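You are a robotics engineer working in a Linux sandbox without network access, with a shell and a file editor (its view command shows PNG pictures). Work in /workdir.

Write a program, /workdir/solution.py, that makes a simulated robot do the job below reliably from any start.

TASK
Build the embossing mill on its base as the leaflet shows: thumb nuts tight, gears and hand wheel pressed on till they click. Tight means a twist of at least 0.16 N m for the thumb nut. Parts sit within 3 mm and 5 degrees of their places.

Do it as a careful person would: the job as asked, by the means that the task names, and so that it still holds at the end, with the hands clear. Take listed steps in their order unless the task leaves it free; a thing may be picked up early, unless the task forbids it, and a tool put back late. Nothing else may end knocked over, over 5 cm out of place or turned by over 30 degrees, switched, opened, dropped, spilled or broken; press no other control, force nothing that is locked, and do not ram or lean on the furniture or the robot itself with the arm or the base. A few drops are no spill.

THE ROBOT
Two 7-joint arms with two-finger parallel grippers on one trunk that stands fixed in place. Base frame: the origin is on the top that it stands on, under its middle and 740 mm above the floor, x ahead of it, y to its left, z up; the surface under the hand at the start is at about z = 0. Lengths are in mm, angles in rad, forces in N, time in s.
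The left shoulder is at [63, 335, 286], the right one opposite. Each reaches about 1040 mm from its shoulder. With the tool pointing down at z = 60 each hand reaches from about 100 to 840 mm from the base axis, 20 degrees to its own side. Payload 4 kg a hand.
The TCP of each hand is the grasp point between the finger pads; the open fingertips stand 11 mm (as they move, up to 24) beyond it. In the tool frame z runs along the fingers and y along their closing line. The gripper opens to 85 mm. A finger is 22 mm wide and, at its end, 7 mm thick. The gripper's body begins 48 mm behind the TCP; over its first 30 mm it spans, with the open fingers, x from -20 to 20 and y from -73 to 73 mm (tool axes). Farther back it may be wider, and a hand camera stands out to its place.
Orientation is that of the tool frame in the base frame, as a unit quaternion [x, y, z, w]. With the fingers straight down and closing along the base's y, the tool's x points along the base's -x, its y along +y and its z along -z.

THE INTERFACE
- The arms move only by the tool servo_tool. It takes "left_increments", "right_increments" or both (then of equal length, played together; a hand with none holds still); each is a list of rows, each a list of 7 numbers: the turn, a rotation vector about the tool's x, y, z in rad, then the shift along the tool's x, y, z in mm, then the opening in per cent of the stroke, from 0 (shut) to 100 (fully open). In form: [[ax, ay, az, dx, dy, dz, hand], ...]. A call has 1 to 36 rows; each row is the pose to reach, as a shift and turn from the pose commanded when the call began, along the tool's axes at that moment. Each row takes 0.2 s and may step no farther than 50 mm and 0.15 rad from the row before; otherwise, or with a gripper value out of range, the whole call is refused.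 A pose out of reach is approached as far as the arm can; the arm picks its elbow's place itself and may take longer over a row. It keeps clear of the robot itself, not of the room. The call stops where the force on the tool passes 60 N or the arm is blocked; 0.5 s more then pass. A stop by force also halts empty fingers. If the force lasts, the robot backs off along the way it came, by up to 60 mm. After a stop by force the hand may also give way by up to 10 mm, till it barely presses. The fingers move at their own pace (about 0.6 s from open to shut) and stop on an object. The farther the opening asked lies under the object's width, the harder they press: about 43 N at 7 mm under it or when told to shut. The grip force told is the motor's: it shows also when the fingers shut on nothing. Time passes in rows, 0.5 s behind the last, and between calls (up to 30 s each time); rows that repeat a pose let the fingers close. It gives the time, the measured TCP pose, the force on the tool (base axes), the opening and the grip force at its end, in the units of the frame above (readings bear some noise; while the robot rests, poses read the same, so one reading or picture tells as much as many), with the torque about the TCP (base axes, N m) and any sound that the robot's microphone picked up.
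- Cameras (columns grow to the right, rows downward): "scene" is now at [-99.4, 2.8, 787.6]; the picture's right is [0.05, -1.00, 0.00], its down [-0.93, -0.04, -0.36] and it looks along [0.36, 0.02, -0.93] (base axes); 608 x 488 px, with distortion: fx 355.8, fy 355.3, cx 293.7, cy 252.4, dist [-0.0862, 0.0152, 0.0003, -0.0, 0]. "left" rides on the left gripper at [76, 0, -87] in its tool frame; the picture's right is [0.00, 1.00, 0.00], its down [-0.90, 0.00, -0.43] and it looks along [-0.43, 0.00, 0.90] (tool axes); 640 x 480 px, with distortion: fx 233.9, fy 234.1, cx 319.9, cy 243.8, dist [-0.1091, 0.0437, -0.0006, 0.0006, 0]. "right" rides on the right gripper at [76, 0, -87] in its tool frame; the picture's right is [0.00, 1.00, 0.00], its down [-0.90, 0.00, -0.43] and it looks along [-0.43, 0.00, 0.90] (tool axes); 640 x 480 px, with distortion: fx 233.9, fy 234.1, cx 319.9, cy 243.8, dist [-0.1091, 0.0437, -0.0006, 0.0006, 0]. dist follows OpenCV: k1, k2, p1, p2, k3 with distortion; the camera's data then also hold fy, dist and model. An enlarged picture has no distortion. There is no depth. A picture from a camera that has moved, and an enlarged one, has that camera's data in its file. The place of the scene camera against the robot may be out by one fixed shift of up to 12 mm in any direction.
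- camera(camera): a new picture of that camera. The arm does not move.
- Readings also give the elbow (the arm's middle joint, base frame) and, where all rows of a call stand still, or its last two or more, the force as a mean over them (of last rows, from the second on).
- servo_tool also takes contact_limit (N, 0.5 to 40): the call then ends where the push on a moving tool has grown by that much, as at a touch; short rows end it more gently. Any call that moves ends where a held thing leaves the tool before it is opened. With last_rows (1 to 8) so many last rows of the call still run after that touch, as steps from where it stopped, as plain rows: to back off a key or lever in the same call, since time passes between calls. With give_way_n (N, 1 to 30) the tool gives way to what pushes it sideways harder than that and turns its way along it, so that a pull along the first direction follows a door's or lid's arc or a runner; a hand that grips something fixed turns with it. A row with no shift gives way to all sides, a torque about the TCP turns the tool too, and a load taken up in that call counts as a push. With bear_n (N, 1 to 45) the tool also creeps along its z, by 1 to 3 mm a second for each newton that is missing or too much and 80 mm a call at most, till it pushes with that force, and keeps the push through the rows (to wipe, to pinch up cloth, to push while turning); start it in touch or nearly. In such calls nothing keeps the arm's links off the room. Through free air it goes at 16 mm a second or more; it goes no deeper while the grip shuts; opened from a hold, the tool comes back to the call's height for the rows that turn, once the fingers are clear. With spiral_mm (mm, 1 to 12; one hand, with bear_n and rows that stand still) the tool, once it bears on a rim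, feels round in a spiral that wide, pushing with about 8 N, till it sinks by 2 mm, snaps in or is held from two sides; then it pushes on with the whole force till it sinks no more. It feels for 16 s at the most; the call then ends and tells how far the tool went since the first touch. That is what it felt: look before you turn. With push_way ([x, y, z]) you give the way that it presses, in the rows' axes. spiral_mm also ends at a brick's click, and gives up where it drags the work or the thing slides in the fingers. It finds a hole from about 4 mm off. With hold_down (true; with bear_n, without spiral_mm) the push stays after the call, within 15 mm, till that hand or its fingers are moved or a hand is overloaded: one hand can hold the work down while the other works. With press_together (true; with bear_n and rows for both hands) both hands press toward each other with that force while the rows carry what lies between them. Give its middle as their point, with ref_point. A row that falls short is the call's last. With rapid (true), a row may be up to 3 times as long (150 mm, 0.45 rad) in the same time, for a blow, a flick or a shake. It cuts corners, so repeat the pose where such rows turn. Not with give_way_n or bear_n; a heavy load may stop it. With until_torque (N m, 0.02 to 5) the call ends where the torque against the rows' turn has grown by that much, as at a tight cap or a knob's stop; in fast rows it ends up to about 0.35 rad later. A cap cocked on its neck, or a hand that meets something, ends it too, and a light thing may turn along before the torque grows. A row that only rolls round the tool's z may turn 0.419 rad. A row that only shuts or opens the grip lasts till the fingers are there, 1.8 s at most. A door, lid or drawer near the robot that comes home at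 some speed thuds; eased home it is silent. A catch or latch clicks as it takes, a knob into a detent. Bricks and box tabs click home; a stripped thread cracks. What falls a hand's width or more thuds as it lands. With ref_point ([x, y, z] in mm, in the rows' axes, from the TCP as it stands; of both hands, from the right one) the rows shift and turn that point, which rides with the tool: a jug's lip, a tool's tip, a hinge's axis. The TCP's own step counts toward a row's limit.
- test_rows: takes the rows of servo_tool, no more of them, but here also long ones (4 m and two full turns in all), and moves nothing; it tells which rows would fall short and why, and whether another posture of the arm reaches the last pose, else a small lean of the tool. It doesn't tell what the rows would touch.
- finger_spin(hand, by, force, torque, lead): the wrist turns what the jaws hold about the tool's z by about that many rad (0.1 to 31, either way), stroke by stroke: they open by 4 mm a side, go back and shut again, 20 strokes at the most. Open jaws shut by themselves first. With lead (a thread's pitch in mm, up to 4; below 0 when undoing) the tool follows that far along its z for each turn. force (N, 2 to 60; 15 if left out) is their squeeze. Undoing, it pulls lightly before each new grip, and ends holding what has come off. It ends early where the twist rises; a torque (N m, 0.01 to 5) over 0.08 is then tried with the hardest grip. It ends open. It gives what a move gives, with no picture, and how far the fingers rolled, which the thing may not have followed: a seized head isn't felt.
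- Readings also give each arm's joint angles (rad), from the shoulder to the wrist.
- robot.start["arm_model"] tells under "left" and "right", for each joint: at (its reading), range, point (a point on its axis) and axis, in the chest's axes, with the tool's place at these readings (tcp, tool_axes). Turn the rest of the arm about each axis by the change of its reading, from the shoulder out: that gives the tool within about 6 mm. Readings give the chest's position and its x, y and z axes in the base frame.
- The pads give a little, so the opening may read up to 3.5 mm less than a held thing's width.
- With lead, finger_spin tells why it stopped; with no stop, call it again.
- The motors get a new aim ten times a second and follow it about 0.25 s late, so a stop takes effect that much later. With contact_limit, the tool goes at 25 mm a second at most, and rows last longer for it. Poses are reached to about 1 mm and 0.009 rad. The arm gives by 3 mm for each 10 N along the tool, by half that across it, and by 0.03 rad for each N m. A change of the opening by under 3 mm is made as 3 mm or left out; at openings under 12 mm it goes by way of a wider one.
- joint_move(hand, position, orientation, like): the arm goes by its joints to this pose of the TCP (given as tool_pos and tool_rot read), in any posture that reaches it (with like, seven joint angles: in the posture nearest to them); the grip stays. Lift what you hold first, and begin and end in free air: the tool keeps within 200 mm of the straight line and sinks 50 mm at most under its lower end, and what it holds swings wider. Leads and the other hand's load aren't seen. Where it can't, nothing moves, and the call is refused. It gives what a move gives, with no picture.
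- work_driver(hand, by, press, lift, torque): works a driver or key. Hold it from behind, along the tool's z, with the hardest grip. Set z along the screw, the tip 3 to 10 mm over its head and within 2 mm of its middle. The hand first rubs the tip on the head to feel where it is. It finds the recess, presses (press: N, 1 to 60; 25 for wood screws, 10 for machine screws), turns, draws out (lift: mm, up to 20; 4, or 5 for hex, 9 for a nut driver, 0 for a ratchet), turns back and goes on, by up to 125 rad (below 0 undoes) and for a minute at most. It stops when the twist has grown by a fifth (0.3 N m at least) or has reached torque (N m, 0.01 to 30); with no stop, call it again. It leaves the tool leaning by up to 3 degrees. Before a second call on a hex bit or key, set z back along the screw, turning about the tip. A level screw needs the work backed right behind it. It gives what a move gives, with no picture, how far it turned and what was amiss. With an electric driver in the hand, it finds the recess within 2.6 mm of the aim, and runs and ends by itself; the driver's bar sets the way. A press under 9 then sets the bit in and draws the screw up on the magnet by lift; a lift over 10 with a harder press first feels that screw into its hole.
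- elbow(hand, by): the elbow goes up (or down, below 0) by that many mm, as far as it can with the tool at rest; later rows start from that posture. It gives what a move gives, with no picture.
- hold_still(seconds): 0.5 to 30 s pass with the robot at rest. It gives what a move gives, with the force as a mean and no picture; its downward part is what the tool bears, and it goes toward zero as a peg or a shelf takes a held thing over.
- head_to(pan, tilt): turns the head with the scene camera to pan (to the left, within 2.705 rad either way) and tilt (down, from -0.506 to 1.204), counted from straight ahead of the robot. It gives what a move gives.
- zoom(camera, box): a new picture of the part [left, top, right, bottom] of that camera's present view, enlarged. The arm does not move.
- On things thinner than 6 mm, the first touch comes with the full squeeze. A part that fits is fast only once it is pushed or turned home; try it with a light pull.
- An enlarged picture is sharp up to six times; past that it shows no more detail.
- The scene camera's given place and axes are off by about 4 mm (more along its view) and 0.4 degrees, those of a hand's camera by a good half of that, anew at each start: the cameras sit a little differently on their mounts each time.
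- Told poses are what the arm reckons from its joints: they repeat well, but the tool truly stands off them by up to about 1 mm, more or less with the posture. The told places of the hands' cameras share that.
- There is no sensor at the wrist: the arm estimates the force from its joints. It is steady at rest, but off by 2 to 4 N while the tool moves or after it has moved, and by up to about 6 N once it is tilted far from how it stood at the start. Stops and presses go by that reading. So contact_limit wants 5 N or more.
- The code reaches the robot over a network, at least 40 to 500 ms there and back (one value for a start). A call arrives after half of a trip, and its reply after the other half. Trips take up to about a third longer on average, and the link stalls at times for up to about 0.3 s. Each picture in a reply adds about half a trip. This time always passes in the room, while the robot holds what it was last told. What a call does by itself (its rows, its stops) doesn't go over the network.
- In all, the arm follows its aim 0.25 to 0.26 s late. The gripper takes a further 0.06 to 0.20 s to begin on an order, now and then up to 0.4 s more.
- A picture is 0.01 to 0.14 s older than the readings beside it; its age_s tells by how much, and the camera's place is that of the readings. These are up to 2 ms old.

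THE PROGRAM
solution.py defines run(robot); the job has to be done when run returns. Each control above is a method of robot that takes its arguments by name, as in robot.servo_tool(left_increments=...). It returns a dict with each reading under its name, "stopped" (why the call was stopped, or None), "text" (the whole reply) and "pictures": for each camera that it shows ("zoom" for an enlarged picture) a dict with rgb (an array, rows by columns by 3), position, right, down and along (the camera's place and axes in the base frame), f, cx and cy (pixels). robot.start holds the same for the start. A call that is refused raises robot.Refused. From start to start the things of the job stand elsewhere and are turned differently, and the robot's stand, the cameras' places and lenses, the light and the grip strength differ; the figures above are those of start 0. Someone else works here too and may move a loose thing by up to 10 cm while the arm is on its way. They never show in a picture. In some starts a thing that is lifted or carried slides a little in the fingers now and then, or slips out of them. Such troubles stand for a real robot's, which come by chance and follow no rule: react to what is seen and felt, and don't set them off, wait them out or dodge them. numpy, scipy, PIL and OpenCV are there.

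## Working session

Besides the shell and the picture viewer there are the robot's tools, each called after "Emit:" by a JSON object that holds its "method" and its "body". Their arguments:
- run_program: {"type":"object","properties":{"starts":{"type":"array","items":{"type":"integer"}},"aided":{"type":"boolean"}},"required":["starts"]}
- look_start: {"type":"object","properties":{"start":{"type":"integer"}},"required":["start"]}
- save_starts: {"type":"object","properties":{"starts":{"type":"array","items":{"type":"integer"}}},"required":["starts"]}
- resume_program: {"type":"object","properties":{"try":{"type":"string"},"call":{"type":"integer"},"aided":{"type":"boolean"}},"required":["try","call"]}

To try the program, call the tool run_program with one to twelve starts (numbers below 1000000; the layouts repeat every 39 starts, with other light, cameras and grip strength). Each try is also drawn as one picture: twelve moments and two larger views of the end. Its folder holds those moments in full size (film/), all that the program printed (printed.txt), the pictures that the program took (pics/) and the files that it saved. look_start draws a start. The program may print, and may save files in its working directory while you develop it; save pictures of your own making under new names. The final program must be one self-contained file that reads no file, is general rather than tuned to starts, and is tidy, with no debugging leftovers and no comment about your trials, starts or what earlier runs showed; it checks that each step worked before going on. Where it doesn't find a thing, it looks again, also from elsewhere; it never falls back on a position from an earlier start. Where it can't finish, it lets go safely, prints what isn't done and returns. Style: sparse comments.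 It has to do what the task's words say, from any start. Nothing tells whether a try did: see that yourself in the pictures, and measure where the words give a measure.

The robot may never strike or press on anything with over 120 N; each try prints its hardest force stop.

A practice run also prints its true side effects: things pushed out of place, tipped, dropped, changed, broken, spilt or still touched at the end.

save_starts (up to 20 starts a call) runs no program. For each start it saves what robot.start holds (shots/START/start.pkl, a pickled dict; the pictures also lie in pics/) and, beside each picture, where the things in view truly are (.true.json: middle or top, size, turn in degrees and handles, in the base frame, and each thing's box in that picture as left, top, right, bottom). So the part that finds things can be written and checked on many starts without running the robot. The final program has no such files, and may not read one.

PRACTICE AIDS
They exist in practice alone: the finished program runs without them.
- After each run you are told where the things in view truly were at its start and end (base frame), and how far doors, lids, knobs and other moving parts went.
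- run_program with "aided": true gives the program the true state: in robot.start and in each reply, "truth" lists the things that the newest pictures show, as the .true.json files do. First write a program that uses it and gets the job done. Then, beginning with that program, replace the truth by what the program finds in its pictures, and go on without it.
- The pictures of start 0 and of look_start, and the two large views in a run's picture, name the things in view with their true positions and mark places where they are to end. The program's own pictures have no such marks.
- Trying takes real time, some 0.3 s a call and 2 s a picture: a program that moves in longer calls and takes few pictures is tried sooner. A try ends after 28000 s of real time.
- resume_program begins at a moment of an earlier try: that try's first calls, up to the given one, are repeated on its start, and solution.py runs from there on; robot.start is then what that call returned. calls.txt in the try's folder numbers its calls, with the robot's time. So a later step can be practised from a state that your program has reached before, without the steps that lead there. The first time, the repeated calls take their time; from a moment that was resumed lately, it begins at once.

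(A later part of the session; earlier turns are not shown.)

```bash
cd /workdir; cat src/70_motion.py
```

```text
# ---------------------------------------------------------------- moving and looking

LINK_ROOM, TRAVEL_ROOM, RELEASE_SPARE = 10.0, 15.0, 7.0


class Slipped(Trouble):
    """The held part has left the fingers."""


class Link:
    """The robot, its newest readings and the clicks heard so far."""

    def __init__(self, robot):
        self.robot, self.readings, self.clicks = robot, dict(robot.start), 0

    def __call__(self, control, **arguments):
        try:
            reply = getattr(self.robot, control)(**{k: np.asarray(v).tolist() for k, v in arguments.items()})
        except self.robot.Refused as refusal:
            raise Trouble(f'{control} was refused: {refusal}')
        self.readings.update(reply)
        self.clicks += any(word in str(reply.get('heard')) for word in ('click', 'snap'))
        return reply


class Camera:
    def __init__(self, link, name):
        picture = link.readings['pictures'][name]
        self.link, self.name, self.mount, self.correction = link, name, camera_frame(picture), np.eye(4)
        self.matrix = np.array([[picture['f'], 0, picture['cx']], [0, picture['fy'], picture['cy']], [0, 0, 1]])
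        self.dist, self.size = np.array(picture['dist']), np.array(picture['rgb'].shape[1::-1])

    def view(self, points=None, blockers=(), carrier=np.eye(4)):
        """An enlarged picture that takes in the points as far as it can, or the whole field."""
        lo, hi = np.zeros(2), self.size
        if points is not None:
            local = carry(inv(carrier @ self.mount), points)
            local[:, 2] = np.maximum(local[:, 2], 0.55 * norm(local[:, :2], axis=1))
            pixels = cv2.projectPoints(local, 0 * Z, 0 * Z, self.matrix, self.dist)[0][:, 0]
            lo, hi = np.clip([pixels.min(0), pixels.max(0)], 0, self.size)
            extent = self.size * np.clip(((hi - lo) / self.size).max(), 1 / 6, 1)
            lo = np.clip((lo + hi - extent) / 2, 0, self.size - extent)
            hi = lo + extent
        picture = self.link('zoom', camera=self.name, box=np.r_[lo, hi].astype(int))['pictures']['zoom']
        return View(picture, self.correction, blockers)


def round_about(centre, radius):
    angles = spaced(0, 2 * pi, 0.5)
    return centre + radius * np.c_[np.cos(angles), np.sin(angles), 0 * angles]


def raised(pose, level):
    return shift(0, 0, max(0.0, level - pose[2, 3])) @ pose


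def sweep_room(points, poses, obstacles, limit):
    """The least distance from the obstacles and from the bench top, for points that ride along the poses."""
    cloud = np.vstack([carry(T, points) for T in poses])
    return distances(cloud, obstacles, limit).min(), cloud[:, 2].min()


class Arm:
    def __init__(self, link, side, world):
        start = link.readings
        self.link, self.side, self.world, self.other = link, side, world, None
        self.chain = Chain(start['arm_model'][side], frame(np.array(start['chest axes']).T, start['chest position']))
        self.camera = Camera(link, side)
        self.camera.mount = inv(self.tool) @ self.camera.mount
        self.opening, self.load, self.held, self.parked, self.setbacks = 85.0, None, None, False, []

    def read(self, what):
        return np.array(self.link.readings[f'{self.side}_{what}'])

    @property
    def tool(self):
        return frame(Rotation.from_quat(self.read('tool_rot')).as_matrix(), self.read('tool_pos'))

    @property
    def q(self):
        return self.read('joint angles')

    @property
    def gap(self):
        return float(np.clip(self.read('finger_gap'), 0, 85))

    def bodies(self):
        return [self.chain.column(), *self.chain.links(self.q), (hand_shape(round(self.gap)), self.tool)]

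    def obstacles(self, but=None, whole=True):
        """What this arm has to keep off; unless whole, the other arm is taken to be parked."""
        return self.world.obstacles(but or self.load) + (self.other.bodies() if whole else self.other.chain.stood_up())

    def look(self, points, mill=True):
        blockers = self.bodies() + self.other.bodies() + self.world.mast + self.world.furniture + self.world.built * mill
        return self.camera.view(points, blockers, self.tool)

    def look_round(self, points):
        """Views from here and from up to three places beside."""
        start, views = self.tool, [self.look(points)]
        for k in (0, 2, 4, 1, 3, 5):
            way = line(self.tool, shift(45 * turn(Z * k * pi / 3)[:3, 0]) @ start)
            if len(views) < 4 and self.room(way, self.gap) > TRAVEL_ROOM and self.router().follow(self.q, way) is not None:
                self.play(way, settle=2)
                views.append(self.look(points))
        return views

    def viewpoint(self, target, turned, distance):
        pose = shift(target) @ turned
        return pose @ shift(-self.camera.mount[:3, 3] - distance * unit(Z - 0.25 * X))

    def play(self, poses, opening=None, settle=0, **options):
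        """Runs through the poses; tells whether the last was reached. Only with options may the arm stop early."""
        self.opening, self.parked = self.opening if opening is None else min(opening, 85.0), False
        ahead = list(poses) or [self.tool]
        goal = ahead[-1]
        ahead += [goal] * settle
        while ahead:
            batch, ahead = ahead[:36], ahead[36:]
            steps = [inv(self.tool) @ T for T in batch]
            rows = [np.r_[rotvec(T), T[:3, 3], max(self.opening, 0) / 0.85] for T in steps]
            stopped = self.link('servo_tool', **{f'{self.side}_increments': rows}, **options)['stopped']
            self.check_load()
            if self.load is None and 'left the tool' in str(stopped):
                # What the fingertips only pushed on counts as held, so its parting ends the call.
                rest = batch[int(np.argmin([apart(self.tool, T) + 300 * angle(self.tool, T) for T in batch])):] + ahead
                ahead, stopped = line(self.tool, rest[0]) + rest[1:], None
            elif stopped:
                break
        reached = apart(self.tool, goal) < 4 and angle(self.tool, goal) < 0.04
        if not reached and not options and (stopped or not self.straight(goal, settle=1, contact_limit=20)):
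            raise Trouble(f'the {self.side} arm fell short: {stopped}')
        return reached and not stopped

    def check_load(self):
        if self.load is not None:
            self.load.pose = self.tool @ self.held
            if self.gap < self.opening + 3.5:
                name, self.load = self.load.kind.name, None
                raise Slipped(f'the {name} left the fingers')

    def straight(self, *ends, step=45.0, **options):
        return self.play(line(self.tool, *ends, step=step), **options)

    def grip(self, opening):
        self.play([], opening, contact_limit=40)

    def let_go(self, away):
        self.load = None
        self.grip(self.gap + RELEASE_SPARE)
        self.straight(shift(away) @ self.tool, settle=1)

    def sight_load(self):
        """Finds how the part sits in the fingers, in which it may have slid or turned; tells how well it is seen."""
        kind, tool, found = self.load.kind, self.tool, []
        pose = self.load.pose = tool @ self.held
        view = self.camera.view(self.load.surround(1.3), [(hand_shape(round(self.gap), True), tool)] + self.world.built, tool)
        pads, sigma = tool @ shift(0, 0, 15), [4, 0.8, 4, 0.006, 0.08, 0.006, 0.1 if kind.round else 1e-4]
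        starts = sorted(itertools.product((0, 6, -6, 12, -12, 18, -18), (0, 7, -6), (0, 0.15, -0.15, 0.32, -0.32)), key=lambda s: norm(np.multiply(s, (1, 1, 45))))
        for tried, (dx, dz, pivot) in enumerate(starts, 1):
            for look in kind.lookalikes if kind.round else HALF_TURN[:1]:
                def poses(x):
                    return [pads @ nudge(x) @ shift(dx, 0, dz) @ turn(Y * pivot) @ inv(pads) @ pose @ look @ turn(Z * x[6])]

                fitted = poses(align([view], kind.detail, poses, sigma, [4.5, 3.5, 3, 2, 1.5, 1, 0.6][2 * (tried == 1):]))[0]
                slide = norm(carry(fitted, kind.shape.mid) - carry(pose, kind.shape.mid)) + 45 * norm(np.cross(fitted[:3, 2], pose[:3, 2]))
                score, share = edge_score(view, kind.detail, fitted)
                found.append((score * min(1, 0.4 + 0.75 * share) - 0.003 * slide, fitted))
            score, best = max(found, key=lambda f: f[0])
            if score > {1: 0.78, 12: 0.7, 45: 0.62}.get(tried, 1):
                break
        if score > 0.4:
            self.load.pose, self.held = best, inv(tool) @ best
        return score

    def room(self, poses, gap):
        return min(sweep_room(hand_shape(round(gap)).skin[::3], poses, self.obstacles(whole=False) + [self.chain.column()], 25))

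    def press(self, way, force, opening=None, **options):
        """Pushes along the way with the force; tells how far the tool got."""
        start = self.tool
        self.play([start] * 3, opening, bear_n=force, push_way=way @ start[:3, :3], **options)
        return (self.tool - start)[:3, 3] @ way

    def options(self, first, then, obstacles, spare=0.0):
        """Postures at the first pose from which the arm can go straight on through the others, and what each costs."""
        q = self.chain.postures(first)
        if not len(q):
            return q, np.zeros(0)
        track = self.chain.follow(q, line(first, *then, step=60))
        room = self.chain.clearance(track, obstacles).min(1)
        free = (room > LINK_ROOM + spare) & (self.chain.margin(track).min(1) > spare / 150)
        return q[free], self.chain.awkward(track[free, -1]) + np.maximum(45 - room[free], 0) / 40

    def router(self):
        return Router(self, self.gap, self.obstacles(), self.load and (self.load.kind.shape, self.held))

    def travel(self, goal, then=(), opening=None):
        if opening is not None and abs(opening - self.gap) > 3:
            free = [pose for _, pose in self.router().lifts(self.tool) if self.room([pose], opening) > 5]
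            if free and apart(free[0], self.tool) > 1:
                self.straight(free[0])
            self.grip(opening)
        for _ in range(6):
            if self.proceed(self.router().rows(goal, then), line(goal, *then, step=60)):
                return
        raise Trouble(f'the {self.side} elbow keeps straying')

    def proceed(self, rows, after):
        """Runs the rows, a few at a time where a straying elbow could touch something; tells whether the way stayed free."""
        router = self.router()
        while rows:
            track = self.chain.follow(self.q, rows)[0, 1:]
            sure = self.chain.clearance(track, router.obstacles, np.cumsum(self.chain.wander(track))) > 0
            count = len(rows) if sure.all() else max(np.argmin(sure), 2)
            self.play(rows[:count], settle=2 * (count >= len(rows)))
            rows = rows[count:]
            if router.follow(self.q, rows + after, 4) is None:
                return False
        return True

    def park(self):
        """Stands the arm up, above the other one's work and out of the head's view."""
        inward = -np.sign(self.chain.shoulder[1])
        for bearing, lean in itertools.product((0.0, 0.5 * inward, -0.5 * inward), (-0.1, 0.1)):
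            if not self.parked:
                q = np.r_[bearing * self.chain.sign[0], lean, 0, 0.9, 0, 1.2, np.clip(self.q[6], -2.2, 2.2)]
                with contextlib.suppress(Trouble):
                    self.travel(self.chain.fk(q)[0][0])
                    self.parked = True


class Router:
    """Finds rows up, over and down to a goal that keep the hand and the links free and leave the moves after it open."""

    def __init__(self, arm, gap, obstacles, load=None):
        self.arm, self.chain, self.obstacles = arm, arm.chain, obstacles
        self.solid = obstacles + [arm.chain.column()]
        self.hand = self.body = hand_shape(round(gap)).skin[::3]
        if load:
            self.body = np.vstack([self.hand, carry(load[1], load[0].skin[::3])])
        self.least = min(arm.chain.clearance(arm.q, obstacles) - 2, LINK_ROOM)

    def lifts(self, pose):
        """Poses straight above this one with the hand in the open, and what each costs."""
        found, below = [], pose
        least = min(sweep_room(self.hand, [pose], self.solid, 3)[0] - 2, 1)
        for level in [pose[2, 3]] + [z for z in (90, 120, 150, 200, 250, 320, 420) if z > pose[2, 3] + 10]:
            lifted = raised(pose, level)
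            if sweep_room(self.hand, [below] + line(below, lifted, step=20), self.solid, 3)[0] < least:
                break
            room, lowest = sweep_room(self.body, [lifted], self.solid, 20)
            if min(room, lowest) > TRAVEL_ROOM:
                found.append(((level - pose[2, 3]) / 300 + max(70 - lowest, 0) / 25, lifted))
            below = lifted
        return found

    def landings(self, goal, then, spare=0.0):
        """Cost, posture and pose of the ways to come down to the goal and go on from it."""
        lifts = self.lifts(goal) if sweep_room(self.hand, [goal], self.solid, 3)[0] > 1 else ()
        return [(cost + more, q, end) for cost, end in lifts for q, more in zip(*self.arm.options(end, [goal, *then], self.obstacles, spare))]

    def leg(self, start, q, posture, end=None):
        """Rows that follow the tool as the joints go evenly to the posture; None where the hand would not be free."""
        steps = np.linspace(q, posture, 25)
        T = self.chain.fk(steps)[0]
        rows = np.r_[0, np.cumsum(np.maximum(apart(T[:-1], T[1:]) / 44, angle(T[:-1], T[1:]) / 0.13) + 1e-6)]
        at = np.linspace(0, rows[-1], 2 * int(rows[-1]) + 3)
        T = self.chain.fk(np.stack([np.interp(at, rows, joint) for joint in steps.T], 1))[0]
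        if min(sweep_room(self.body, T[1:-1], self.solid, 20)) > TRAVEL_ROOM - 1:
            return line(start, *T[2:-1:2], T[-1] if end is None else end)

    def follow(self, q, poses, slack=0.0):
        track = self.chain.follow(q, poses)[0]
        if self.chain.clearance(track, self.obstacles).min() > self.least - slack:
            return track[-1]

    def attempts(self, nodes, targets):
        """Pairs of a reached place and a target posture: the direct ones, then ones from ever new places on random detours."""
        def cost(node, target):
            return node[0] + target[0] + 0.3 * np.abs(target[1] - node[1]).max()

        yield from sorted(itertools.product(nodes, targets), key=lambda pair: cost(*pair))[:60]
        rng = np.random.default_rng(0)
        for _ in range(500):
            spent, q, start, rows = min((nodes[i] for i in rng.integers(len(nodes), size=2)), key=lambda n: n[0])
            toward = rng.uniform(0, 0.7) * (targets[rng.integers(len(targets))][1] - q)
            step = rng.uniform(0.4, 1.2) * rng.normal((0, -0.1, 0, -0.15, 0, 0.1, 0), (0.5, 0.25, 0.5, 0.25, 0.6, 0.5, 0.6))
            leg = self.leg(start, q, np.clip(q + toward + step, self.chain.lo + 0.2, self.chain.hi - 0.2))
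            q = self.follow(q, leg) if leg else None
            if q is not None:
                nodes.append((spent + len(leg) / 20, q, leg[-1], rows + leg))
                yield nodes[-1], min(targets, key=lambda target: cost(nodes[-1], target) + rng.uniform(0, 1.5))

    def rows(self, goal, then):
        arm, chain, nodes, targets, found = self.arm, self.chain, [], self.landings(goal, then), []
        if not targets:
            raise Trouble(f'the {arm.side} hand has no room')
        for cost, start in self.lifts(arm.tool):
            q = self.follow(arm.q, line(arm.tool, start))
            if q is not None:
                nodes.append((cost, q, start, line(arm.tool, start)))
        for (spent, q, start, rows), (_, posture, end) in self.attempts(nodes or [(0, arm.q, arm.tool, [])], targets):
            leg = self.leg(start, q, posture, end)
            q = None if leg is None else self.follow(q, leg + line(end, goal) + line(goal, *then, step=60))
            if q is not None:
                awkward, wanted = chain.awkward(np.array([q, posture]))
                found.append((awkward + (len(rows) + len(leg)) / 40, rows + leg + line(end, goal)))
                if awkward < wanted + 0.6 or len(found) > 5:
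                    break
        if not found:
            raise Trouble(f'the {arm.side} arm has no free way')
        return min(found, key=lambda f: f[0])[1]
```

```bash
cd /workdir; cat src/80_plan.py src/85_fit.py
```

```text
# ---------------------------------------------------------------- choosing a grasp

TILTS = np.radians([0, 10, -10, 20, -20, 29, -29, 37, -37, 45, -45, 53, -53])
SLIDES, BITES = np.array([0, 3, -3, 6, -6, 9, -9, 15, -15, 22, -22, 30, -30.0]), np.array([19, 14, 10, 6, 2.5])
LOOK_HEIGHT, HOVER, LINK_SPARE = 85.0, 18.0, 4.0
Grasp = collections.namedtuple('Grasp', 'cost pose width')
Plan = collections.namedtuple('Plan', 'cost arm thing grasp pick opening seat twin release')


def grasps(kind, pose, thorough):
    """Tool poses, in the part's own frame, that take it from above as it lies; the soundest first."""
    found, back, centre = [], inv(pose), carry(pose, kind.shape.mid)
    floor = max(0.0, carry(pose, kind.shape.corners)[:, 2].min()) + (1.5 if thorough else kind.bare)
    for pinch in kind.pinches:
        axis, points = pose[:3, :3] @ pinch.axis, carry(pose, pinch.points)
        if abs(axis[2]) > 0.35:
            continue
        middle, full = points.mean(0), None
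        for tilt, y in itertools.product(TILTS, (axis, -axis)):
            z = unit(y * y[2] - Z)
            R = np.c_[np.cross(y, z), y, z] @ turn(Y * tilt)[:3, :3]
            u, _, w = ((points - middle) @ R).T
            under = np.abs(u - SLIDES[:, None]) < 10.6
            first = np.where(under, w, 1e3).min(1)
            lowest = middle[2] + SLIDES * R[2, 0] - 11 * abs(R[2, 0]) - (pinch.width / 2 + 14) * abs(R[2, 1]) - floor
            depth = np.minimum(first[:, None] + BITES, lowest[:, None] / -R[2, 2])
            held = under[:, None] & (w < depth[..., None])
            count = held.sum(-1)
            full = full or count[0, 2]
            mean_u, mean_w = (held @ v / np.maximum(count, 1) for v in (u, w))
            lever = (middle + mean_u[..., None] * R[:, 0] + mean_w[..., None] * R[:, 2] - centre) @ np.cross(y, z)
            cost = abs(tilt) + 1.5 * abs(axis[2]) + np.abs(lever) / 12 + np.abs(mean_u - SLIDES[:, None]) / 20
            cost += np.maximum(8 - (depth - mean_w), 0) / 8 + 1.5 * np.maximum(1 - count / max(full, 1), 0)
            cost[(count < 0.3 * max(full, 1)) | (depth - mean_w < 1.8) | (np.diff(depth, prepend=np.inf) == 0)] = np.inf
            for i, j in np.argwhere(cost < min(cost.min() + 2.5 - 3 * min(abs(tilt), 0.7) + 9 * thorough, 9)):
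                tool = frame(R, middle + SLIDES[i] * R[:, 0] + (depth[i, j] - fingertip(pinch.width)) * R[:, 2])
                found.append(Grasp(cost[i, j], back @ tool, pinch.width))
    return sorted(found, key=lambda g: g.cost)


class Planner:
    """Weighs ways for one arm to bring one thing to one of several places."""

    def __init__(self, arm, thing, thorough=False):
        self.arm, self.thing, self.kind, self.thorough, self.known = arm, thing, thing.kind, thorough, {}
        self.obstacles = arm.obstacles(but=thing, whole=False)
        self.solid = self.obstacles + [arm.chain.column()]

    def remembered(self, function, pose, grain, *more):
        key = function.__name__, np.round(pose[:3] / (0.02, 0.02, 0.02, grain) + 0.013).astype(int).tobytes(), *more
            self.known[key] = function(pose, *more)

    def strain(self, pose, way):
        """The least cost of a posture that brings the tool down to the pose, the last stretch along the way."""
        before = shift(way) @ pose
        costs = self.arm.options(raised(before, 120 if self.thorough else 200), [before, pose], self.obstacles, LINK_SPARE)[1]
        setbacks = sum(apart(T, pose) < 40 and angle(T, pose) < 0.5 for T in self.arm.setbacks)
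        return costs.min(initial=np.inf) + 1.5 * setbacks if setbacks < 3 else np.inf

    def room(self, poses, gap, more=()):
        room, lowest = sweep_room(hand_shape(round(gap)).skin, poses, self.solid + list(more), 8)
        return room if lowest > 0.5 else -1

    def pick(self, grasp):
        """The cost of taking the thing so, and the opening to come with."""
        tool = self.thing.pose @ grasp.pose
        cost = self.remembered(self.strain, tool, 25, (0, 0, LOOK_HEIGHT))
        best = np.inf, None
        if cost == np.inf or hand_shape(round(grasp.width), True).distance(carry(inv(tool), self.thing.points)).min() < -2:
            return best
        for spare in (16, 8, 5) if self.thorough else (16, 8):
            gap = min(grasp.width + spare, 85)
            room = self.room([tool], gap)
            if room > 1.5 and self.room([shift(0, 0, h) @ tool for h in (0, 5, 10, 18)], gap, [self.thing.body]) > 1.5:
                room = min(room, self.room([shift(0, 0, h) @ tool for h in (10, 22, 36, 55, 80, 110)], gap))
                if room > 1.5:
                    best = min(best, (cost + 0.2 * max(6 - room, 0) + (16 - spare) / 20, gap), key=lambda b: b[0])
                if room >= 6:
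                    break
        return best

    def place(self, tool, width, axis, entry, drop):
        """The cost of leaving the thing with this pose of the tool, and how far short of it the fingers have to let go."""
        axis, gap = np.array(axis), width + RELEASE_SPARE
        strain = self.remembered(self.strain, tool, 25, tuple(np.round(axis * (entry + HOVER)))) if tool[2, 2] < 0.05 else np.inf
        if strain == np.inf or self.room([shift(axis * drop) @ tool], gap) < 1:
            return np.inf, None
        release = 0.0
        while (room := self.room([shift(axis * release) @ tool], gap)) < 1:
            release = min(drop, release + max(1.2 - room, 0.7))
        way = [shift(axis * h) @ tool for h in np.r_[np.arange(release + 8, entry, 16), entry + HOVER]]
        if self.room(way + [shift(0, 0, h) @ way[-1] for h in (25, 60, 110)], gap) < 1:
            return np.inf, None
        return strain + 0.06 * release + 0.1 * max(3 - room, 0), release

    def places(self, grasp, seats, twins, drop):
        """(cost, seat, twin) wherever the hand would come from above and keep off the bench; the cheapest first."""
        tools = (np.array(seats)[:, None] @ np.array(twins) @ grasp.pose).reshape(-1, 4, 4)
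        lowest = tools[:, 2, 3] + (tools[:, 2, :3] @ hand_shape(round(grasp.width + RELEASE_SPARE)).corners.T).min(1) + drop
        costs = 0.3 * np.abs(tools[:, 2, 1]) + 0.03 * angle(tools, self.thing.pose @ grasp.pose)
        fit = np.flatnonzero((tools[:, 2, 2] < 0.05) & (np.abs(tools[:, 2, 1]) < 0.75) & (lowest > 0.5))
        return [(costs[i], seats[i // len(twins)], twins[i % len(twins)]) for i in sorted(fit, key=costs.take)]

    def placing(self, grasp, places, entry, drop):
        """The cheapest (cost, seat, twin, release) for a grasp."""
        best = np.inf, None, None, None
        for least, seat, twin in places:
            if least < best[0] - 0.2:
                cost, release = self.remembered(self.place, seat @ twin @ grasp.pose, 0.7, grasp.width, tuple(np.round(seat[:3, 2], 3)), entry, drop)
                best = min(best, (cost + least, seat, twin, release), key=lambda b: b[0])
        return best

    def reachable(self, plan, entry):
        coming = Router(self.arm, plan.opening, self.obstacles + [self.thing.body])
        going = Router(self.arm, plan.grasp.width, self.obstacles, (self.kind.shape, inv(plan.grasp.pose)))
        over, down = (plan.seat @ shift(0, 0, h) @ plan.twin @ plan.grasp.pose for h in (entry + HOVER, plan.release))
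        return coming.landings(shift(0, 0, LOOK_HEIGHT) @ plan.pick, [plan.pick], LINK_SPARE) and going.landings(over, [down], LINK_SPARE)

    def plan(self, seats, twins, entry, drop, bound=np.inf):
        best, now, enough = None, self.arm.tool, np.inf
        for grasp in grasps(self.kind, self.thing.pose, self.thorough):
            if grasp.cost >= min(bound, enough):
                break
            tool = self.thing.pose @ grasp.pose
            cost = grasp.cost + 0.1 * angle(now, tool) * (not self.arm.parked)
            places = self.places(grasp, seats, twins, drop)
            if not places or cost + self.remembered(self.strain, tool, 25, (0, 0, LOOK_HEIGHT)) >= bound:
                continue
            if self.room([tool], min(grasp.width + 6, 85)) < 1:
                continue
            there, *where = self.placing(grasp, places, entry, drop)
            here, opening = self.pick(grasp) if cost + there < bound else (np.inf, None)
            plan = Plan(cost + there + here, self.arm, self.thing, grasp, tool, opening, *where)
            if plan.cost < bound and self.reachable(plan, entry):
                best, bound, enough = plan, plan.cost, min(enough, grasp.cost + 0.5)
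        return best

    def sweeps(self, way, length):
        """(cost, arm, start, end) for the shut fingertips to come down behind the thing and push it along the way."""
        points, middle = self.thing.points, self.thing.middle
        tight = min(distances(points, self.solid, 3).min(), 0) - 1
        if distances(points + np.arange(10, length + 1, 10)[:, None, None] * way, self.solid, 3).min() < tight:
            return
        rear = ((points - middle) @ way)[np.abs((points - middle) @ np.cross(Z, way)) < 16].min()
        for standoff, roll, tilt in itertools.product((16, 26), rolls(Z, 4), (0, 0.5, -0.5)):
            tips = (middle + (rear - standoff) * way) * (1, 1, 0) + Z * (max(points[:, 2].min(), 0) + 3 + 11 * abs(tilt))
            start = shift(tips) @ roll @ upright(np.arctan2(way[1], way[0]), tilt) @ shift(0, 0, -fingertip(0))
            end = shift(way * (length + standoff - 10)) @ start
            down, up = ([shift(0, 0, h) @ T for h in (0, 10, 22, 36, 55, 80, 110)] for T in (start, end))
            if self.room(down, 0, [self.thing.body]) > 1.5 and self.room(line(start, end, step=10) + up, 0) > 1.5:
                costs = self.arm.options(shift(0, 0, LOOK_HEIGHT) @ start, [start, end], self.obstacles, LINK_SPARE)[1]
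                yield from ((cost + abs(tilt) + self.arm.parked, self.arm, start, end) for cost in np.sort(costs)[:1])


# ---------------------------------------------------------------- seating a part

class Fitting:
    """Slides the held part onto its seat; heights count from there, along the way it comes in."""

    def __init__(self, plan, seat):
        self.plan, self.seat, self.arm, self.thing, self.kind = plan, seat, plan.arm, plan.thing, plan.thing.kind
        self.world, self.place, self.felt = plan.arm.world, plan.arm.world.mill @ seat, np.inf

    @property
    def axis(self):
        return self.place[:3, 2]

    @property
    def height(self):
        return (inv(self.place) @ self.arm.tool @ self.arm.held @ inv(self.plan.twin))[2, 3]

    def tool_at(self, height):
        return self.place @ shift(0, 0, height) @ self.plan.twin @ inv(self.arm.held)

    def sight_seat(self):
        """The seat as this hand sees it from here, which takes out the arm's own small errors."""
        view = self.arm.look(carry(self.world.mill, BASE.shape.corners), mill=False)
        others = self.world.built[1:] + [self.thing.body]
        mill = fit_pose([view], BASE.shape, self.world.mill, [1, 1, 0.7, 0.002, 0.002, 0.004], [2.5, 2, 1.5, 1, 0.6], others=others)
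        self.place = mill @ self.seat

    def advance(self, target, slack, step, force):
        """Goes down to the target, feeling round for the way where the part stands on an edge above the slack."""
        for feel in (True, True, False):
            if self.height > target + 1:
                free = self.height > self.kind.entry + 1
                goal = self.tool_at(target) if free else shift(self.axis * (target - self.height)) @ self.arm.tool
                self.arm.straight(*[self.tool_at(self.kind.entry + 0.5)] * bool(free), goal, step=step, contact_limit=force)
            if self.height < slack:
                return True
            if feel:
                self.arm.press(-self.axis, 9, spiral_mm=3)
        return False

    def enter(self):
        end, slack = self.plan.release + 0.4, max(self.plan.release, self.kind.drop) + 2.5
        first = max(end, self.kind.entry - 20)
        return self.advance(first, max(first + 2.5, slack), 4, 8) and self.advance(end, slack, 45, 15)

    def withdraw(self):
        return self.axis * (self.kind.entry + HOVER - self.height)

    def offset(self):
        """How far from its seat the part is seen to be."""
        shape, thing, found = self.kind.shape, self.thing, []
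        view = self.arm.look(thing.surround(1.4), mill=False)
        others, seated = [body for body in self.world.built if body[1] is not thing.pose], self.place @ self.plan.twin
        for height in (0, 4, 9, 15):
            pose = fit_pose([view], shape, shift(self.axis * height) @ seated, [1, 1, 2, 0.02, 0.02, 0.01], [2.5, 2, 1.5, 1, 0.6], self.place, others)
            found.append((edge_score(view, shape, pose, others)[0] - 0.04 * (height > 0), pose))
        score, pose = max(found, key=lambda f: f[0])
        return score, inv(self.place) @ pose @ inv(self.plan.twin)

    def seen_within(self, height):
        score, offset = self.offset()
        return score > 0.48 and norm(offset[:2, 3]) < 3 and -5 < offset[2, 3] < height

    def landed(self):
        """Whether a part that has left the fingers over its seat has slid on by itself."""
        tool, entry = self.arm.tool, self.kind.entry
        if self.height < entry - 6 and apart(tool, self.tool_at(self.height)) < 6:
            return True
        return apart(tool, self.tool_at(entry)) < 40 and self.seen_within(THREAD + 4)

    def adapt(self):
        """Fits the plan to how the part really sits in the fingers."""
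        plan, grasp, drop = self.plan, self.plan.grasp._replace(pose=inv(self.arm.held)), self.kind.drop + 3
        if apart(grasp.pose, plan.grasp.pose) > 2.5 or angle(grasp.pose, plan.grasp.pose) > 0.05:
            planner, twins = Planner(self.arm, self.thing), [T for T in self.kind.twins if angle(T, plan.twin) < 0.4]
            cost, _, twin, release = planner.placing(grasp, planner.places(grasp, [plan.seat], twins, drop), self.kind.entry, drop)
            if cost == np.inf:
                raise Trouble(f'the {self.kind.name} has slid too far in the fingers')
            self.plan = plan._replace(grasp=grasp, twin=twin, release=release)

    def insert(self):
        arm, kind = self.arm, self.kind
        self.adapt()
        arm.travel(self.tool_at(kind.entry + HOVER), [self.tool_at(self.plan.release)])
        for _ in range(3):
            arm.sight_load()
            self.adapt()
            self.sight_seat()
            arm.straight(self.tool_at(kind.entry + HOVER), self.tool_at(kind.entry + 5), settle=1)
            if self.enter():
                return
            arm.straight(shift(self.withdraw()) @ arm.tool, settle=1)
        raise Trouble(f'the {kind.name} does not go onto its seat')

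    def pushes(self):
        """Openings and tool poses that bring the fingertips near the middle of the part's face, as the tool is turned and otherwise."""
        arm, shape = self.arm, self.kind.shape
        face = shape.solids[0].hi[2] if self.kind.round else shape.box.hi[2]
        others = [self.place @ turn(Z * roll) @ turn(Y * (pi + tilt)) for roll in spaced(0, 2 * pi, 0.4) for tilt in (0, 0.4, -0.4, 0.75, -0.75)]
        for T in [arm.tool] + sorted((T for T in others if T[2, 2] < 0.05), key=lambda T: angle(T, arm.tool) + T[:3, 2] @ self.axis):
            turned, found, obstacles = frame(T[:3, :3]), [], arm.obstacles()
            for gap, x, y in itertools.product((16, 24, 0), (0, 3, -3, 6, -6), (0, 3, -3, 6, -6)):
                tips = carry(turned, [(side, 0, fingertip(gap)) for side in (-11, 11)])
                leading = np.average(tips, 0, np.exp(-tips @ self.axis))
                aside = np.cross(self.axis, np.cross(carry(turned, (x, y, 0)), self.axis))
                pose = shift(carry(self.place, (face + 3.5) * Z) - leading + aside) @ turned
                room = min(sweep_room(hand_shape(gap).skin, [shift(self.axis * h) @ pose for h in (0, 6, 12, 20, 28)], obstacles, 5))
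                if room > 1:
                    found.append((np.hypot(x, y) / 3 + 3 * max(2.2 - room, 0) + 0.02 * abs(gap - 16), gap, pose))
            for _, gap, pose in sorted(found, key=lambda f: f[0])[:4:2]:
                clear = shift(self.axis * (max(shape.box.hi[2], self.kind.entry) - 6)) @ pose
                if angle(T, arm.tool) < 0.05 or len(arm.options(clear, [pose], obstacles)[0]):
                    yield gap, clear, pose

    def push(self, gap, clear, pose):
        arm = self.arm

        def back():
            return shift(self.axis * max((clear - arm.tool)[:3, 3] @ self.axis, 0)) @ arm.tool

        if angle(arm.tool, pose) < 0.05:
            arm.straight(back(), clear)
            arm.grip(gap)
        else:
            arm.travel(clear, [pose], gap)
        arm.straight(shift(self.axis * -2) @ pose, step=5, contact_limit=7)
        self.bear()
        self.felt = distances(carry(arm.tool, hand_shape(gap).skin), [(self.kind.shape, self.place @ self.plan.twin)], 20).min()
        for _ in range(3):
            if arm.straight(back(), settle=1, contact_limit=20):
                break

    def bear(self):
        self.arm.press(-self.axis, 10)

    def home(self):
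        """Whether the part was felt or is seen on its seat."""
        return abs(self.felt) < 2.3 or self.seen_within(2.8)

    def stays(self):
        """Whether a part that is not found to be home had better be left as it is."""
        return False

    def finish(self):
        self.arm.let_go(self.withdraw())
        if self.home():
            return True
        for push in itertools.islice(self.pushes(), 4):
            with excused():
                self.push(*push)
            if self.home():
                return True
        return False

    def run(self):
        try:
            self.insert()
        except Slipped:
            if not self.landed():
                raise
        self.thing.seat = self.seat
        self.thing.pose = self.world.mill @ self.seat @ self.plan.twin
        self.arm.load = None
        if self.finish():
            return True
        if self.stays():
            return False
        self.thing.seat = None
        raise Trouble(f'the {self.kind.name} is not on its seat')


class Screwing(Fitting):
    tight = False

    def enter(self):
        """A nut that is on its post stops where the thread begins."""
        return self.advance(1.5, THREAD + 3, 3, 6) and self.height > THREAD / 2

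    @property
    def square(self):
        """Whether the fingers hold the nut so that they can spin it."""
        grasp = inv(self.arm.held)
        tips = carry(grasp, fingertip(self.arm.gap) * Z)
        return self.arm.gap > self.plan.grasp.width - 4 and grasp[2, 2] < -0.9993 and norm(tips[:2]) < 3 and 3 < tips[2] < 11

    def take_square(self):
        width, found = self.plan.grasp.width, []
        grasp = Grasp(0, shift(0, 0, NUT.bare + fingertip(width)) @ upright(0), width)
        for arm in (self.arm, self.arm.other):
            planner = Planner(arm, self.thing)
            cost, _, twin, _ = planner.placing(grasp, planner.places(grasp, [self.plan.seat], NUT.twins, 0), NUT.entry, 0)
            found.append((cost + 2 * arm.parked, arm, twin))
        cost, arm, twin = min(found, key=lambda f: f[0])
        if cost == np.inf:
            raise Trouble('no hand can spin the nut')
        self.arm, self.plan, arm.held = arm, self.plan._replace(grasp=grasp, twin=twin), inv(grasp.pose)
        arm.other.park()
        arm.travel(self.tool_at(NUT.entry + HOVER), [self.tool_at(0)], width + 12)
        self.sight_seat()
        arm.straight(self.tool_at(NUT.entry + HOVER), self.tool_at(THREAD), contact_limit=9)
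        arm.grip(width - 11)

    def spin(self, by):
        """Turns the nut on; tells whether it met the twist."""
        reply = self.arm.link('finger_spin', hand=self.arm.side, by=by, lead=PITCH, torque=TWIST)
        self.arm.opening = self.arm.gap
        return 'twist' in str(reply['stopped'])

    def screw(self):
        self.arm.press(-self.axis, 5)
        self.tight = any(self.spin(4 * pi) and self.spin(pi / 2) for _ in range(7))
        self.arm.straight(shift(self.withdraw()) @ self.arm.tool, settle=1)

    def home(self):
        return self.tight and super().home()

    def stays(self):
        return self.tight or self.seen_within(THREAD + 4)

    def finish(self):
        if self.square:
            self.screw()
        else:
            self.arm.let_go(self.withdraw())
        for _ in range(3):
            if self.home():
                return True
            if not self.stays():
                break
            with excused():
                self.take_square()
                self.screw()
        return self.home()


class Clicking(Fitting):
    """The grip only slides the part on; the fingertips then push on its face till it clicks."""

    def __init__(self, plan, seat):
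        super().__init__(plan, seat)
        self.clicks = self.arm.link.clicks

    def enter(self):
        return self.advance(0, 5, 4, 8)

    def home(self):
        return self.arm.link.clicks > self.clicks

    def stays(self):
        return self.felt > -4

    def bear(self):
        for force in (24, 35, 45):
            if not self.home():
                self.arm.press(-self.axis, force)
        if not self.home():
            self.arm.straight(shift(self.axis * -3) @ self.arm.tool, step=0.5, settle=2, contact_limit=10)


FITTINGS = {NUT: Screwing, YELLOW_GEAR: Clicking, BLUE_GEAR: Clicking, WHEEL: Clicking}
```

```bash
cd /workdir; cat src/90_job.py
```

```text
# ---------------------------------------------------------------- the job

class Job:
    def __init__(self, robot):
        self.link = Link(robot)
        self.world = World(robot.start['head pan, tilt'][0])
        self.head = Camera(self.link, 'scene')
        self.arms = left, right = [Arm(self.link, side, self.world) for side in ('left', 'right')]
        left.other, right.other = right, left
        self.fresh, self.doubts = [], []

    def overview(self, points=None, furnished=True):
        blockers = self.world.mast + [body for arm in self.arms for body in arm.bodies()]
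        return self.head.view(points, blockers + (self.world.furniture + self.world.built) * furnished)

    def use(self, arm):
        arm.other.park()
        return arm

    def circle(self, arm, offset):
        """Pictures of the bare base from all round."""
        mill = self.world.mill
        bearing = np.arctan2(*(mill[:3, 3] - arm.chain.shoulder)[1::-1]) + pi
        way = 1 if (arm.q[6] * arm.chain.sign[6] > 0) else -1
        for yaw, tilt, distance in ((-2.3, 0, 330), (-0.8, 0.3, 270), (0.8, -0.2, 290), (2.3, 0.15, 260)):
            try:
                arm.travel(arm.viewpoint(carry(mill, 40 * Z), upright(bearing + way * yaw + offset, tilt), distance))
            except Trouble:
                continue
            yield arm.look(carry(mill, BASE.shape.corners * 1.1), mill=False)

    def calibrate(self, arm):
        """Fits the hand camera's true seat, and the base, to that hand's pictures."""
        views = []
        for offset in (0.0, 0.4, -0.4):
            views += self.circle(arm, offset)
            found = hand_eye(views, self.world.mill)
            if found:
                arm.camera.correction, self.world.mill = found
                for view in views:
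                    view.pose = view.told @ arm.camera.correction
                return views
        raise Trouble(f'the base does not fit the pictures of the {arm.side} hand')

    def find_base(self):
        """The base as the head or else a hand sees it."""
        for look, points in itertools.product([self.overview] + [arm.look for arm in self.arms], (None, round_about(300 * X, 330))):
            pose = self.world.base_shown(look(points, False))
            if pose is not None:
                return pose
        raise Trouble('the base is not to be seen')

    def prepare(self):
        world = self.world
        world.mill = self.find_base()
        close = self.overview(carry(world.mill, BASE.shape.corners * 1.3), False)
        world.mill = seen = fit_pose([close], BASE.shape, world.mill, [4, 4, 4, 0.005, 0.005, 0.02], [4, 3, 2, 1.5])
        world.face_triangle([close])
        world.find_room(self.overview(furnished=False))
        for arm in reversed(self.arms):
            world.face_triangle(self.calibrate(self.use(arm)))
        self.arms[0].park()
        seen = min((seen @ T for T in HALF_TURN), key=lambda T: norm(rotvec(inv(T) @ world.mill)))
        self.head.correction = inv(close.told) @ world.mill @ inv(seen) @ close.told
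        world.find_room(self.overview(furnished=False))
        self.survey()
        rollers = [t.pose for t in world.things if t.kind in (PLAIN_ROLLER, PATTERNED_ROLLER)]
        if len(rollers) == 2 and norm(rollers[0][:3, 3] - rollers[1][:3, 3]) < 90:
            middle = (rollers[0][:2, 3] + rollers[1][:2, 3]) / 2
            world.furniture.append((CRADLE, frame(rollers[0][:3, :3], (*middle, 0))))

    def survey(self):
        world = self.world
        (front, right), (back, left) = world.bench
        patches = [carry(world.mill, (x, y, 0)) for x in spaced(front, back, 400) for y in spaced(right, left, 400)]
        views = [self.overview(round_about(p, 270)) for p in patches]
        world.update(views, world.mill[:3, 3], 1000)
        return views

    def inspect(self, arm, place, radius):
        view = arm.look(round_about(place, radius))
        self.fresh = self.world.update([view], place, radius)
        return view

    def scan(self, place, kind):
        """Brings a hand over the place and looks for parts that lie any way; returns its widest view, if it got there."""
        self.world.upset.add(kind)
        if arm := self.peer(place):
            view, views = self.inspect(arm, place, 230), arm.look_round(round_about(place, 170))
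            if len(views) > 2:
                self.fresh += self.world.trace(views, kind, place, 200)
            return view

    def revisit(self, thing):
        self.world.forget(thing)
        self.scan(thing.middle, thing.kind)

    def confirm(self, arm, thing):
        """Looks for a thing from where the hand is: at its place, then round about and lying otherwise, then from farther off."""
        def others(least):
            return sum(t.score > least for t in self.world.known(thing.kind) if t is not thing)

        known, well_seen = others(0), others(1.15)
        self.inspect(arm, thing.middle, 120)
        if others(1.15) <= well_seen:
            self.world.upset.add(thing.kind)
            self.inspect(arm, thing.middle, 230)
        self.world.forget(thing)
        if others(0) <= known and not any(t.kind is thing.kind and norm(t.middle - thing.middle) < 30 for t in self.fresh):
            self.revisit(thing)

    def cheapest(self, things, *target):
        best = None
        for thorough in (False, True):
            for arm, thing in itertools.product(sorted(self.arms, key=lambda a: a.parked), sorted(things, key=lambda t: t not in self.fresh)):
                # Parts close to the mill go first, since they get harder to reach as it grows.
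                aside = np.clip(distances(thing.points, self.world.built[:1], 50).min(), 10, 50) / 25
                extra = 0.6 * arm.parked + 1.2 * (arm.parked or thing not in self.fresh) + 2 * max(1.3 - thing.score, 0) + aside
                plan = Planner(arm, thing, thorough).plan(*target, bound=best.cost - extra if best else np.inf)
                best = plan._replace(cost=plan.cost + extra) if plan else best
            if best:
                return best

    def seating(self, things, seats):
        kind = things[0].kind
        return self.cheapest(things, [self.world.mill @ seat for seat in seats], kind.twins, kind.entry, kind.drop)

    def laying(self, thing, rest, places):
        return self.cheapest([thing], places, thing.kind.laid(rest), 20, 0)

    def discomfort(self, spots, thing):
        """How ill places on the bench suit the hands for taking the thing from there."""
        obstacles = self.world.obstacles(thing) + [arm.chain.column() for arm in self.arms]
        low, high = (distances(spots * (1, 1, 0) + z * Z, obstacles, 250) - thing.kind.shape.radius for z in (10, 100))
        near, far = np.sort([norm(spots[:, :2] - arm.chain.shoulder[:2], axis=1) for arm in self.arms], 0)
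        cost = np.maximum(70 - low, 0) / 10 + np.maximum(150 - high, 0) / 40 + np.maximum(np.abs(near - 420) - 100, 0) / 25
        return cost + np.clip(far - 560, 0, 150) / 300 + 100 * ~self.world.over_bench(spots, 90)

    def clearings(self, thing):
        """Two open places on the bench, handy for the arms, as frames turned all round."""
        spots = np.array([(x, y, 0) for x in range(150, 600, 25) for y in range(-500, 501, 25)], float)
        way = norm((spots - thing.middle)[:, :2], axis=1)
        cost = self.discomfort(spots, thing) + way / 400 + (way < 40)
        first = spots[cost.argmin()]
        second = spots[np.argmin(cost + 100 * (norm(spots - first, axis=1) < 150))]
        return [shift(spot) @ T for spot in (first, second) for T in rolls(Z, 8)]

    def leads_on(self, plan, seats):
        """Whether the thing, laid as planned, could be brought to a seat or turned nearer to upright."""
        thing, pose = plan.thing, plan.thing.pose
        thing.pose = plan.seat @ plan.twin
        rest = thing.kind.rest_of(thing.pose)
        onward = self.seating([thing], seats) or (rest and self.laying(thing, min(rest - 1, 1), self.clearings(thing)))
        thing.pose = pose
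        return bool(onward)

    def regrasp(self, thing, seats):
        now = thing.kind.rest_of(thing.pose)
        for rest in sorted({0, min(now, 1), now}):
            places = self.clearings(thing)
            while len(places) > 10 and (plan := self.laying(thing, rest, places)):
                if self.leads_on(plan, seats):
                    return plan
                places = [place for place in places if place is not plan.seat]

    def hemmed_in(self, kind):
        """The parts of a kind that lie so near the mill that no hand could take them once the steps before theirs are done."""
        world, now = self.world, self.world.things
        earlier = dict(itertools.takewhile(lambda step: step[0] is not kind, STEPS))
        near = [t for t in world.known(kind) if distances(t.points, world.built[:1], 80).min() < 80]
        world.things = [t for t in now if t.kind not in earlier] + [Thing(k, world.mill @ seat) for k in earlier for seat in earlier[k]]
        planners = {thing: [Planner(arm, thing) for arm in self.arms] for thing in near}
        world.things = now
        return [t for t in near if all(p.pick(grasp)[0] == np.inf for grasp in grasps(kind, t.pose, False) for p in planners[t])]

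    def choose(self, kind, seats):
        """A plan that brings a part of this kind to one of the seats or, failing that, to a better place on the bench."""
        if not seats:
            return next(filter(None, (self.laying(thing, 0, self.clearings(thing)) for thing in self.hemmed_in(kind))), None), None
        things = sorted(self.world.known(kind), key=lambda t: t not in self.fresh)
        plan = self.seating(things, seats)
        if plan:
            return plan, min(seats, key=lambda s: norm(self.world.mill @ s - plan.seat))
        return next(filter(None, (self.regrasp(thing, seats) for thing in things)), None), None

    def shove(self, thing):
        """Pushes a thing that no hand can take to a more open place."""
        moves = np.array([length * T[:3, 0] for length in (40, 80, 120) for T in rolls(Z, 16)])
        planners = [Planner(arm, thing) for arm in self.arms]
        for move in moves[np.argsort(self.discomfort(thing.middle + moves, thing) + norm(moves, axis=1) / 200)]:
            sweeps = [sweep for planner in planners for sweep in planner.sweeps(unit(move), norm(move))]
            for _, arm, start, end in sorted(sweeps, key=lambda s: s[0])[:2]:
                try:
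                    self.use(arm).travel(shift(0, 0, LOOK_HEIGHT) @ start, [start, end], 0)
                except Trouble:
                    continue
                if arm.straight(start, contact_limit=9):
                    arm.straight(end, contact_limit=15)
                    thing.pose = shift((arm.tool - start)[:3, 3]) @ thing.pose
                arm.straight(*[shift(h * Z - 4 * unit(move)) @ arm.tool for h in (1, LOOK_HEIGHT)])
                return self.revisit(thing)
        raise Hopeless(f'no hand can take the {thing.kind.name}')

    def search(self, kind, last_seen, count=1):
        """Looks for a missing part from the head, then with the hands: on the mill, where the head cannot see, everywhere."""
        world = self.world
        world.upset.add(kind)
        for arm in self.arms:
            arm.park()
        spots = world.spots(35, 30)
        spots = spots[distances(spots, world.furniture + world.mast + [a.chain.column() for a in self.arms] + world.built[:1], 20) > 15]
        shown = np.any([view.shows(spots) for view in self.survey()], 0)
        if len(world.known(kind)) < count:
            self.scan(carry(world.mill, 70 * Z), kind)
        near, likely = norm(spots[:, None] - spots, axis=2), np.exp(-norm(spots - last_seen, axis=1) / 200)
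        for unseen in ((near[~shown] < 45).any(0) | (likely > 0.4), np.ones(len(spots), bool)):
            while unseen.any() and len(world.known(kind)) < count:
                best = np.argmax(unseen * ((near < 130) @ (unseen * likely)))
                if view := self.scan(spots[best], kind):
                    unseen &= ~(view.shows(spots) & (near[best] < 150))
                unseen &= near[best] > 60
        if not world.known(kind):
            raise Hopeless(f'no {kind.name} is to be found')

    def peer(self, place):
        """Brings a hand's camera to where it sees the place; returns that arm, if there is one."""
        blockers = self.world.mast + self.world.furniture + self.world.built + [arm.chain.column() for arm in self.arms]
        around, found = round_about(place, 35), []
        for arm, tilt, yaw in itertools.product(self.arms, (0, -0.3, -0.6), spaced(-pi, pi, 0.7)):
            pose = arm.viewpoint(place, upright(yaw, tilt), 320)
            costs = arm.options(pose, [], arm.obstacles(whole=False))[1]
            eye = carry(pose, arm.camera.mount[:3, 3])
            hidden = np.any([shape.hides(carry(inv(T), around), carry(inv(T), eye), 0) for shape, T in blockers], 0).mean()
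            if len(costs) and hidden < 0.7 and arm.room([shift(0, 0, h) @ pose for h in range(0, 120, 30)], 85) > 20:
                found.append((costs.min() + 4 * hidden - tilt + 0.6 * arm.parked + 0.15 * angle(arm.tool, pose), arm, pose))
        for _, arm, pose in sorted(found, key=lambda f: f[0])[:5]:
            try:
                self.use(arm).travel(pose, opening=85)
                return arm
            except Trouble:
                continue

    def approach(self, kind, seats):
        """Brings a hand over a part and looks at it from close by; returns the plan for it, and its seat."""
        self.fresh, last_seen = [], self.world.mill[:3, 3]
        for _ in range(10):
            if seats and not self.world.known(kind):
                self.search(kind, last_seen)
            plan, seat = self.choose(kind, seats)
            if plan is None and not seats:
                return None, None
            if plan is None:
                thing = min(self.world.known(kind), key=lambda t: t not in self.fresh)
                (self.shove if thing in self.fresh else self.revisit)(thing)
                continue
            arm, above, last_seen = plan.arm, shift(0, 0, LOOK_HEIGHT) @ plan.pick, plan.thing.middle
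            if plan.thing in self.fresh and apart(arm.tool, above) < 50 and angle(arm.tool, above) < 0.4:
                return plan, seat
            try:
                self.use(arm).travel(above, [plan.pick], plan.opening)
            except Trouble as trouble:
                print(f'{trouble}; trying another way')
                arm.setbacks.append(plan.pick)
                continue
            self.confirm(arm, plan.thing)
        raise Trouble(f'the {kind.name} cannot be approached')

    def take(self, plan):
        arm, thing, pick = plan.arm, plan.thing, plan.pick
        above = shift(0, 0, LOOK_HEIGHT) @ pick
        over = thing.kind.height(thing.pose) + 8 - carry(pick, hand_shape(round(plan.opening)).corners)[:, 2].min()
        aside = apart(arm.tool, above) > 4 or angle(arm.tool, above) > 0.05
        arm.straight(*[above] * bool(aside), shift(0, 0, over) @ pick, opening=plan.opening)
        if not arm.straight(pick, contact_limit=9):
            raise Trouble(f'something is in the way of the fingers at the {thing.kind.name}')
        arm.grip(max(plan.grasp.width - 11, 0))
        if abs(arm.gap - plan.grasp.width + 1) > 3.5:
            raise Trouble(f'the fingers did not close on the {thing.kind.name}')
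        arm.load, arm.held = thing, inv(plan.grasp.pose)
        if arm.sight_load() < 0.4 and not arm.setbacks:
            arm.load = None
            raise Trouble(f'the {thing.kind.name} is not where the fingers expected it')

    def set_down(self, plan):
        arm, place = plan.arm, plan.seat @ plan.twin
        arm.travel(shift(0, 0, 30) @ place @ inv(arm.held), [place @ inv(arm.held)])
        arm.sight_load()
        arm.straight(shift(0, 0, 10) @ place @ inv(arm.held))
        arm.straight(shift(0, 0, -1.5) @ place @ inv(arm.held), step=2, contact_limit=6)
        arm.let_go(70 * Z)

    def unload(self, arm):
        """Puts what the hand holds back on the bench."""
        thing = arm.load
        if thing.points[:, 2].min() < 10 and thing.overlap(self.world.built) < 0:
            return arm.let_go(70 * Z)
        arm.sight_load()
        kind, grasp, planner = thing.kind, Grasp(0, inv(arm.held), arm.gap), Planner(arm, thing)
        for rest in sorted(range(len(kind.rests)), key=lambda i: (i > 0, i != kind.rest_of(thing.pose))):
            cost, *where = planner.placing(grasp, planner.places(grasp, self.clearings(thing), kind.laid(rest), 6), 20, 6)
            if cost < np.inf:
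                return self.set_down(Plan(cost, arm, thing, grasp, None, None, *where))
        raise Trouble(f'there is no place to put the {kind.name} down')

    def recover(self, plan):
        """Frees the hand after a mishap and looks where the part now is."""
        arm, thing = plan.arm, plan.thing
        if arm.load:
            self.unload(arm)
        elif arm.room([arm.tool], arm.gap) < TRAVEL_ROOM or arm.tool[2, 3] < 90:
            arm.grip(max(arm.opening, plan.opening))
            arm.straight(shift(0, 0, 70) @ arm.tool, contact_limit=20)
        count = len([t for t in self.world.known(thing.kind) if t is not thing]) + 1
        thing.pose = shift(0, 0, 15 - thing.middle[2]) @ thing.pose
        self.revisit(thing)
        if len(self.world.known(thing.kind)) < count:
            self.search(thing.kind, thing.middle, count)

    def fit(self, kind, seats):
        """Brings one part of the kind onto one of the seats, and tells whether it sits right; without seats, only makes room."""
        plan = None
        for arm in self.arms:
            arm.setbacks = []
        for _ in range(16):
            try:
                if plan:
                    self.recover(plan)
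                    plan = None
                plan, seat = self.approach(kind, seats)
                if plan is None:
                    return True
                self.take(plan)
                if seat is not None:
                    return FITTINGS.get(kind, Fitting)(plan, seat).run()
                self.set_down(plan)
                plan = None
            except Trouble as trouble:
                print(f'{trouble}; trying again')
                if plan and plan.thing.seat is not None:
                    return False
                if plan and not isinstance(trouble, Slipped):
                    plan.arm.setbacks.append(plan.seat @ plan.twin @ plan.grasp.pose if plan.arm.load else plan.pick)
        raise Hopeless(f'the {kind.name} could not be fitted')

    def open_seats(self, seats):
        return [s for s in seats if not any(t.seat is s for t in self.world.things)]

    def make_way(self):
        for kind, _ in STEPS[1:]:
            with contextlib.suppress(Hopeless):
                self.fit(kind, [])

    def build(self):
        self.prepare()
        self.make_way()
        for kind, seats in STEPS:
            for _ in seats:
                if not self.fit(kind, self.open_seats(seats)):
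                    self.doubts.append(kind.name)

    def clear_hands(self):
        for arm in self.arms:
            try:
                if arm.load:
                    self.unload(arm)
                arm.park()
            except Trouble as trouble:
                print(trouble)


def run(robot):
    job = Job(robot)
    try:
        job.build()
    except (Trouble, Hopeless) as trouble:
        print(f'Stopped: {trouble}.')
    job.clear_hands()
    missing = [f'{len(job.open_seats(seats))} x {kind.name}' for kind, seats in STEPS if job.open_seats(seats)]
    for heading, names in (('Not fitted', missing), ('Not found to be fully home', job.doubts)):
        if names:
            print(f'{heading}: {", ".join(names)}.')
    if not missing and not job.doubts:
        print('The mill is built.')
```

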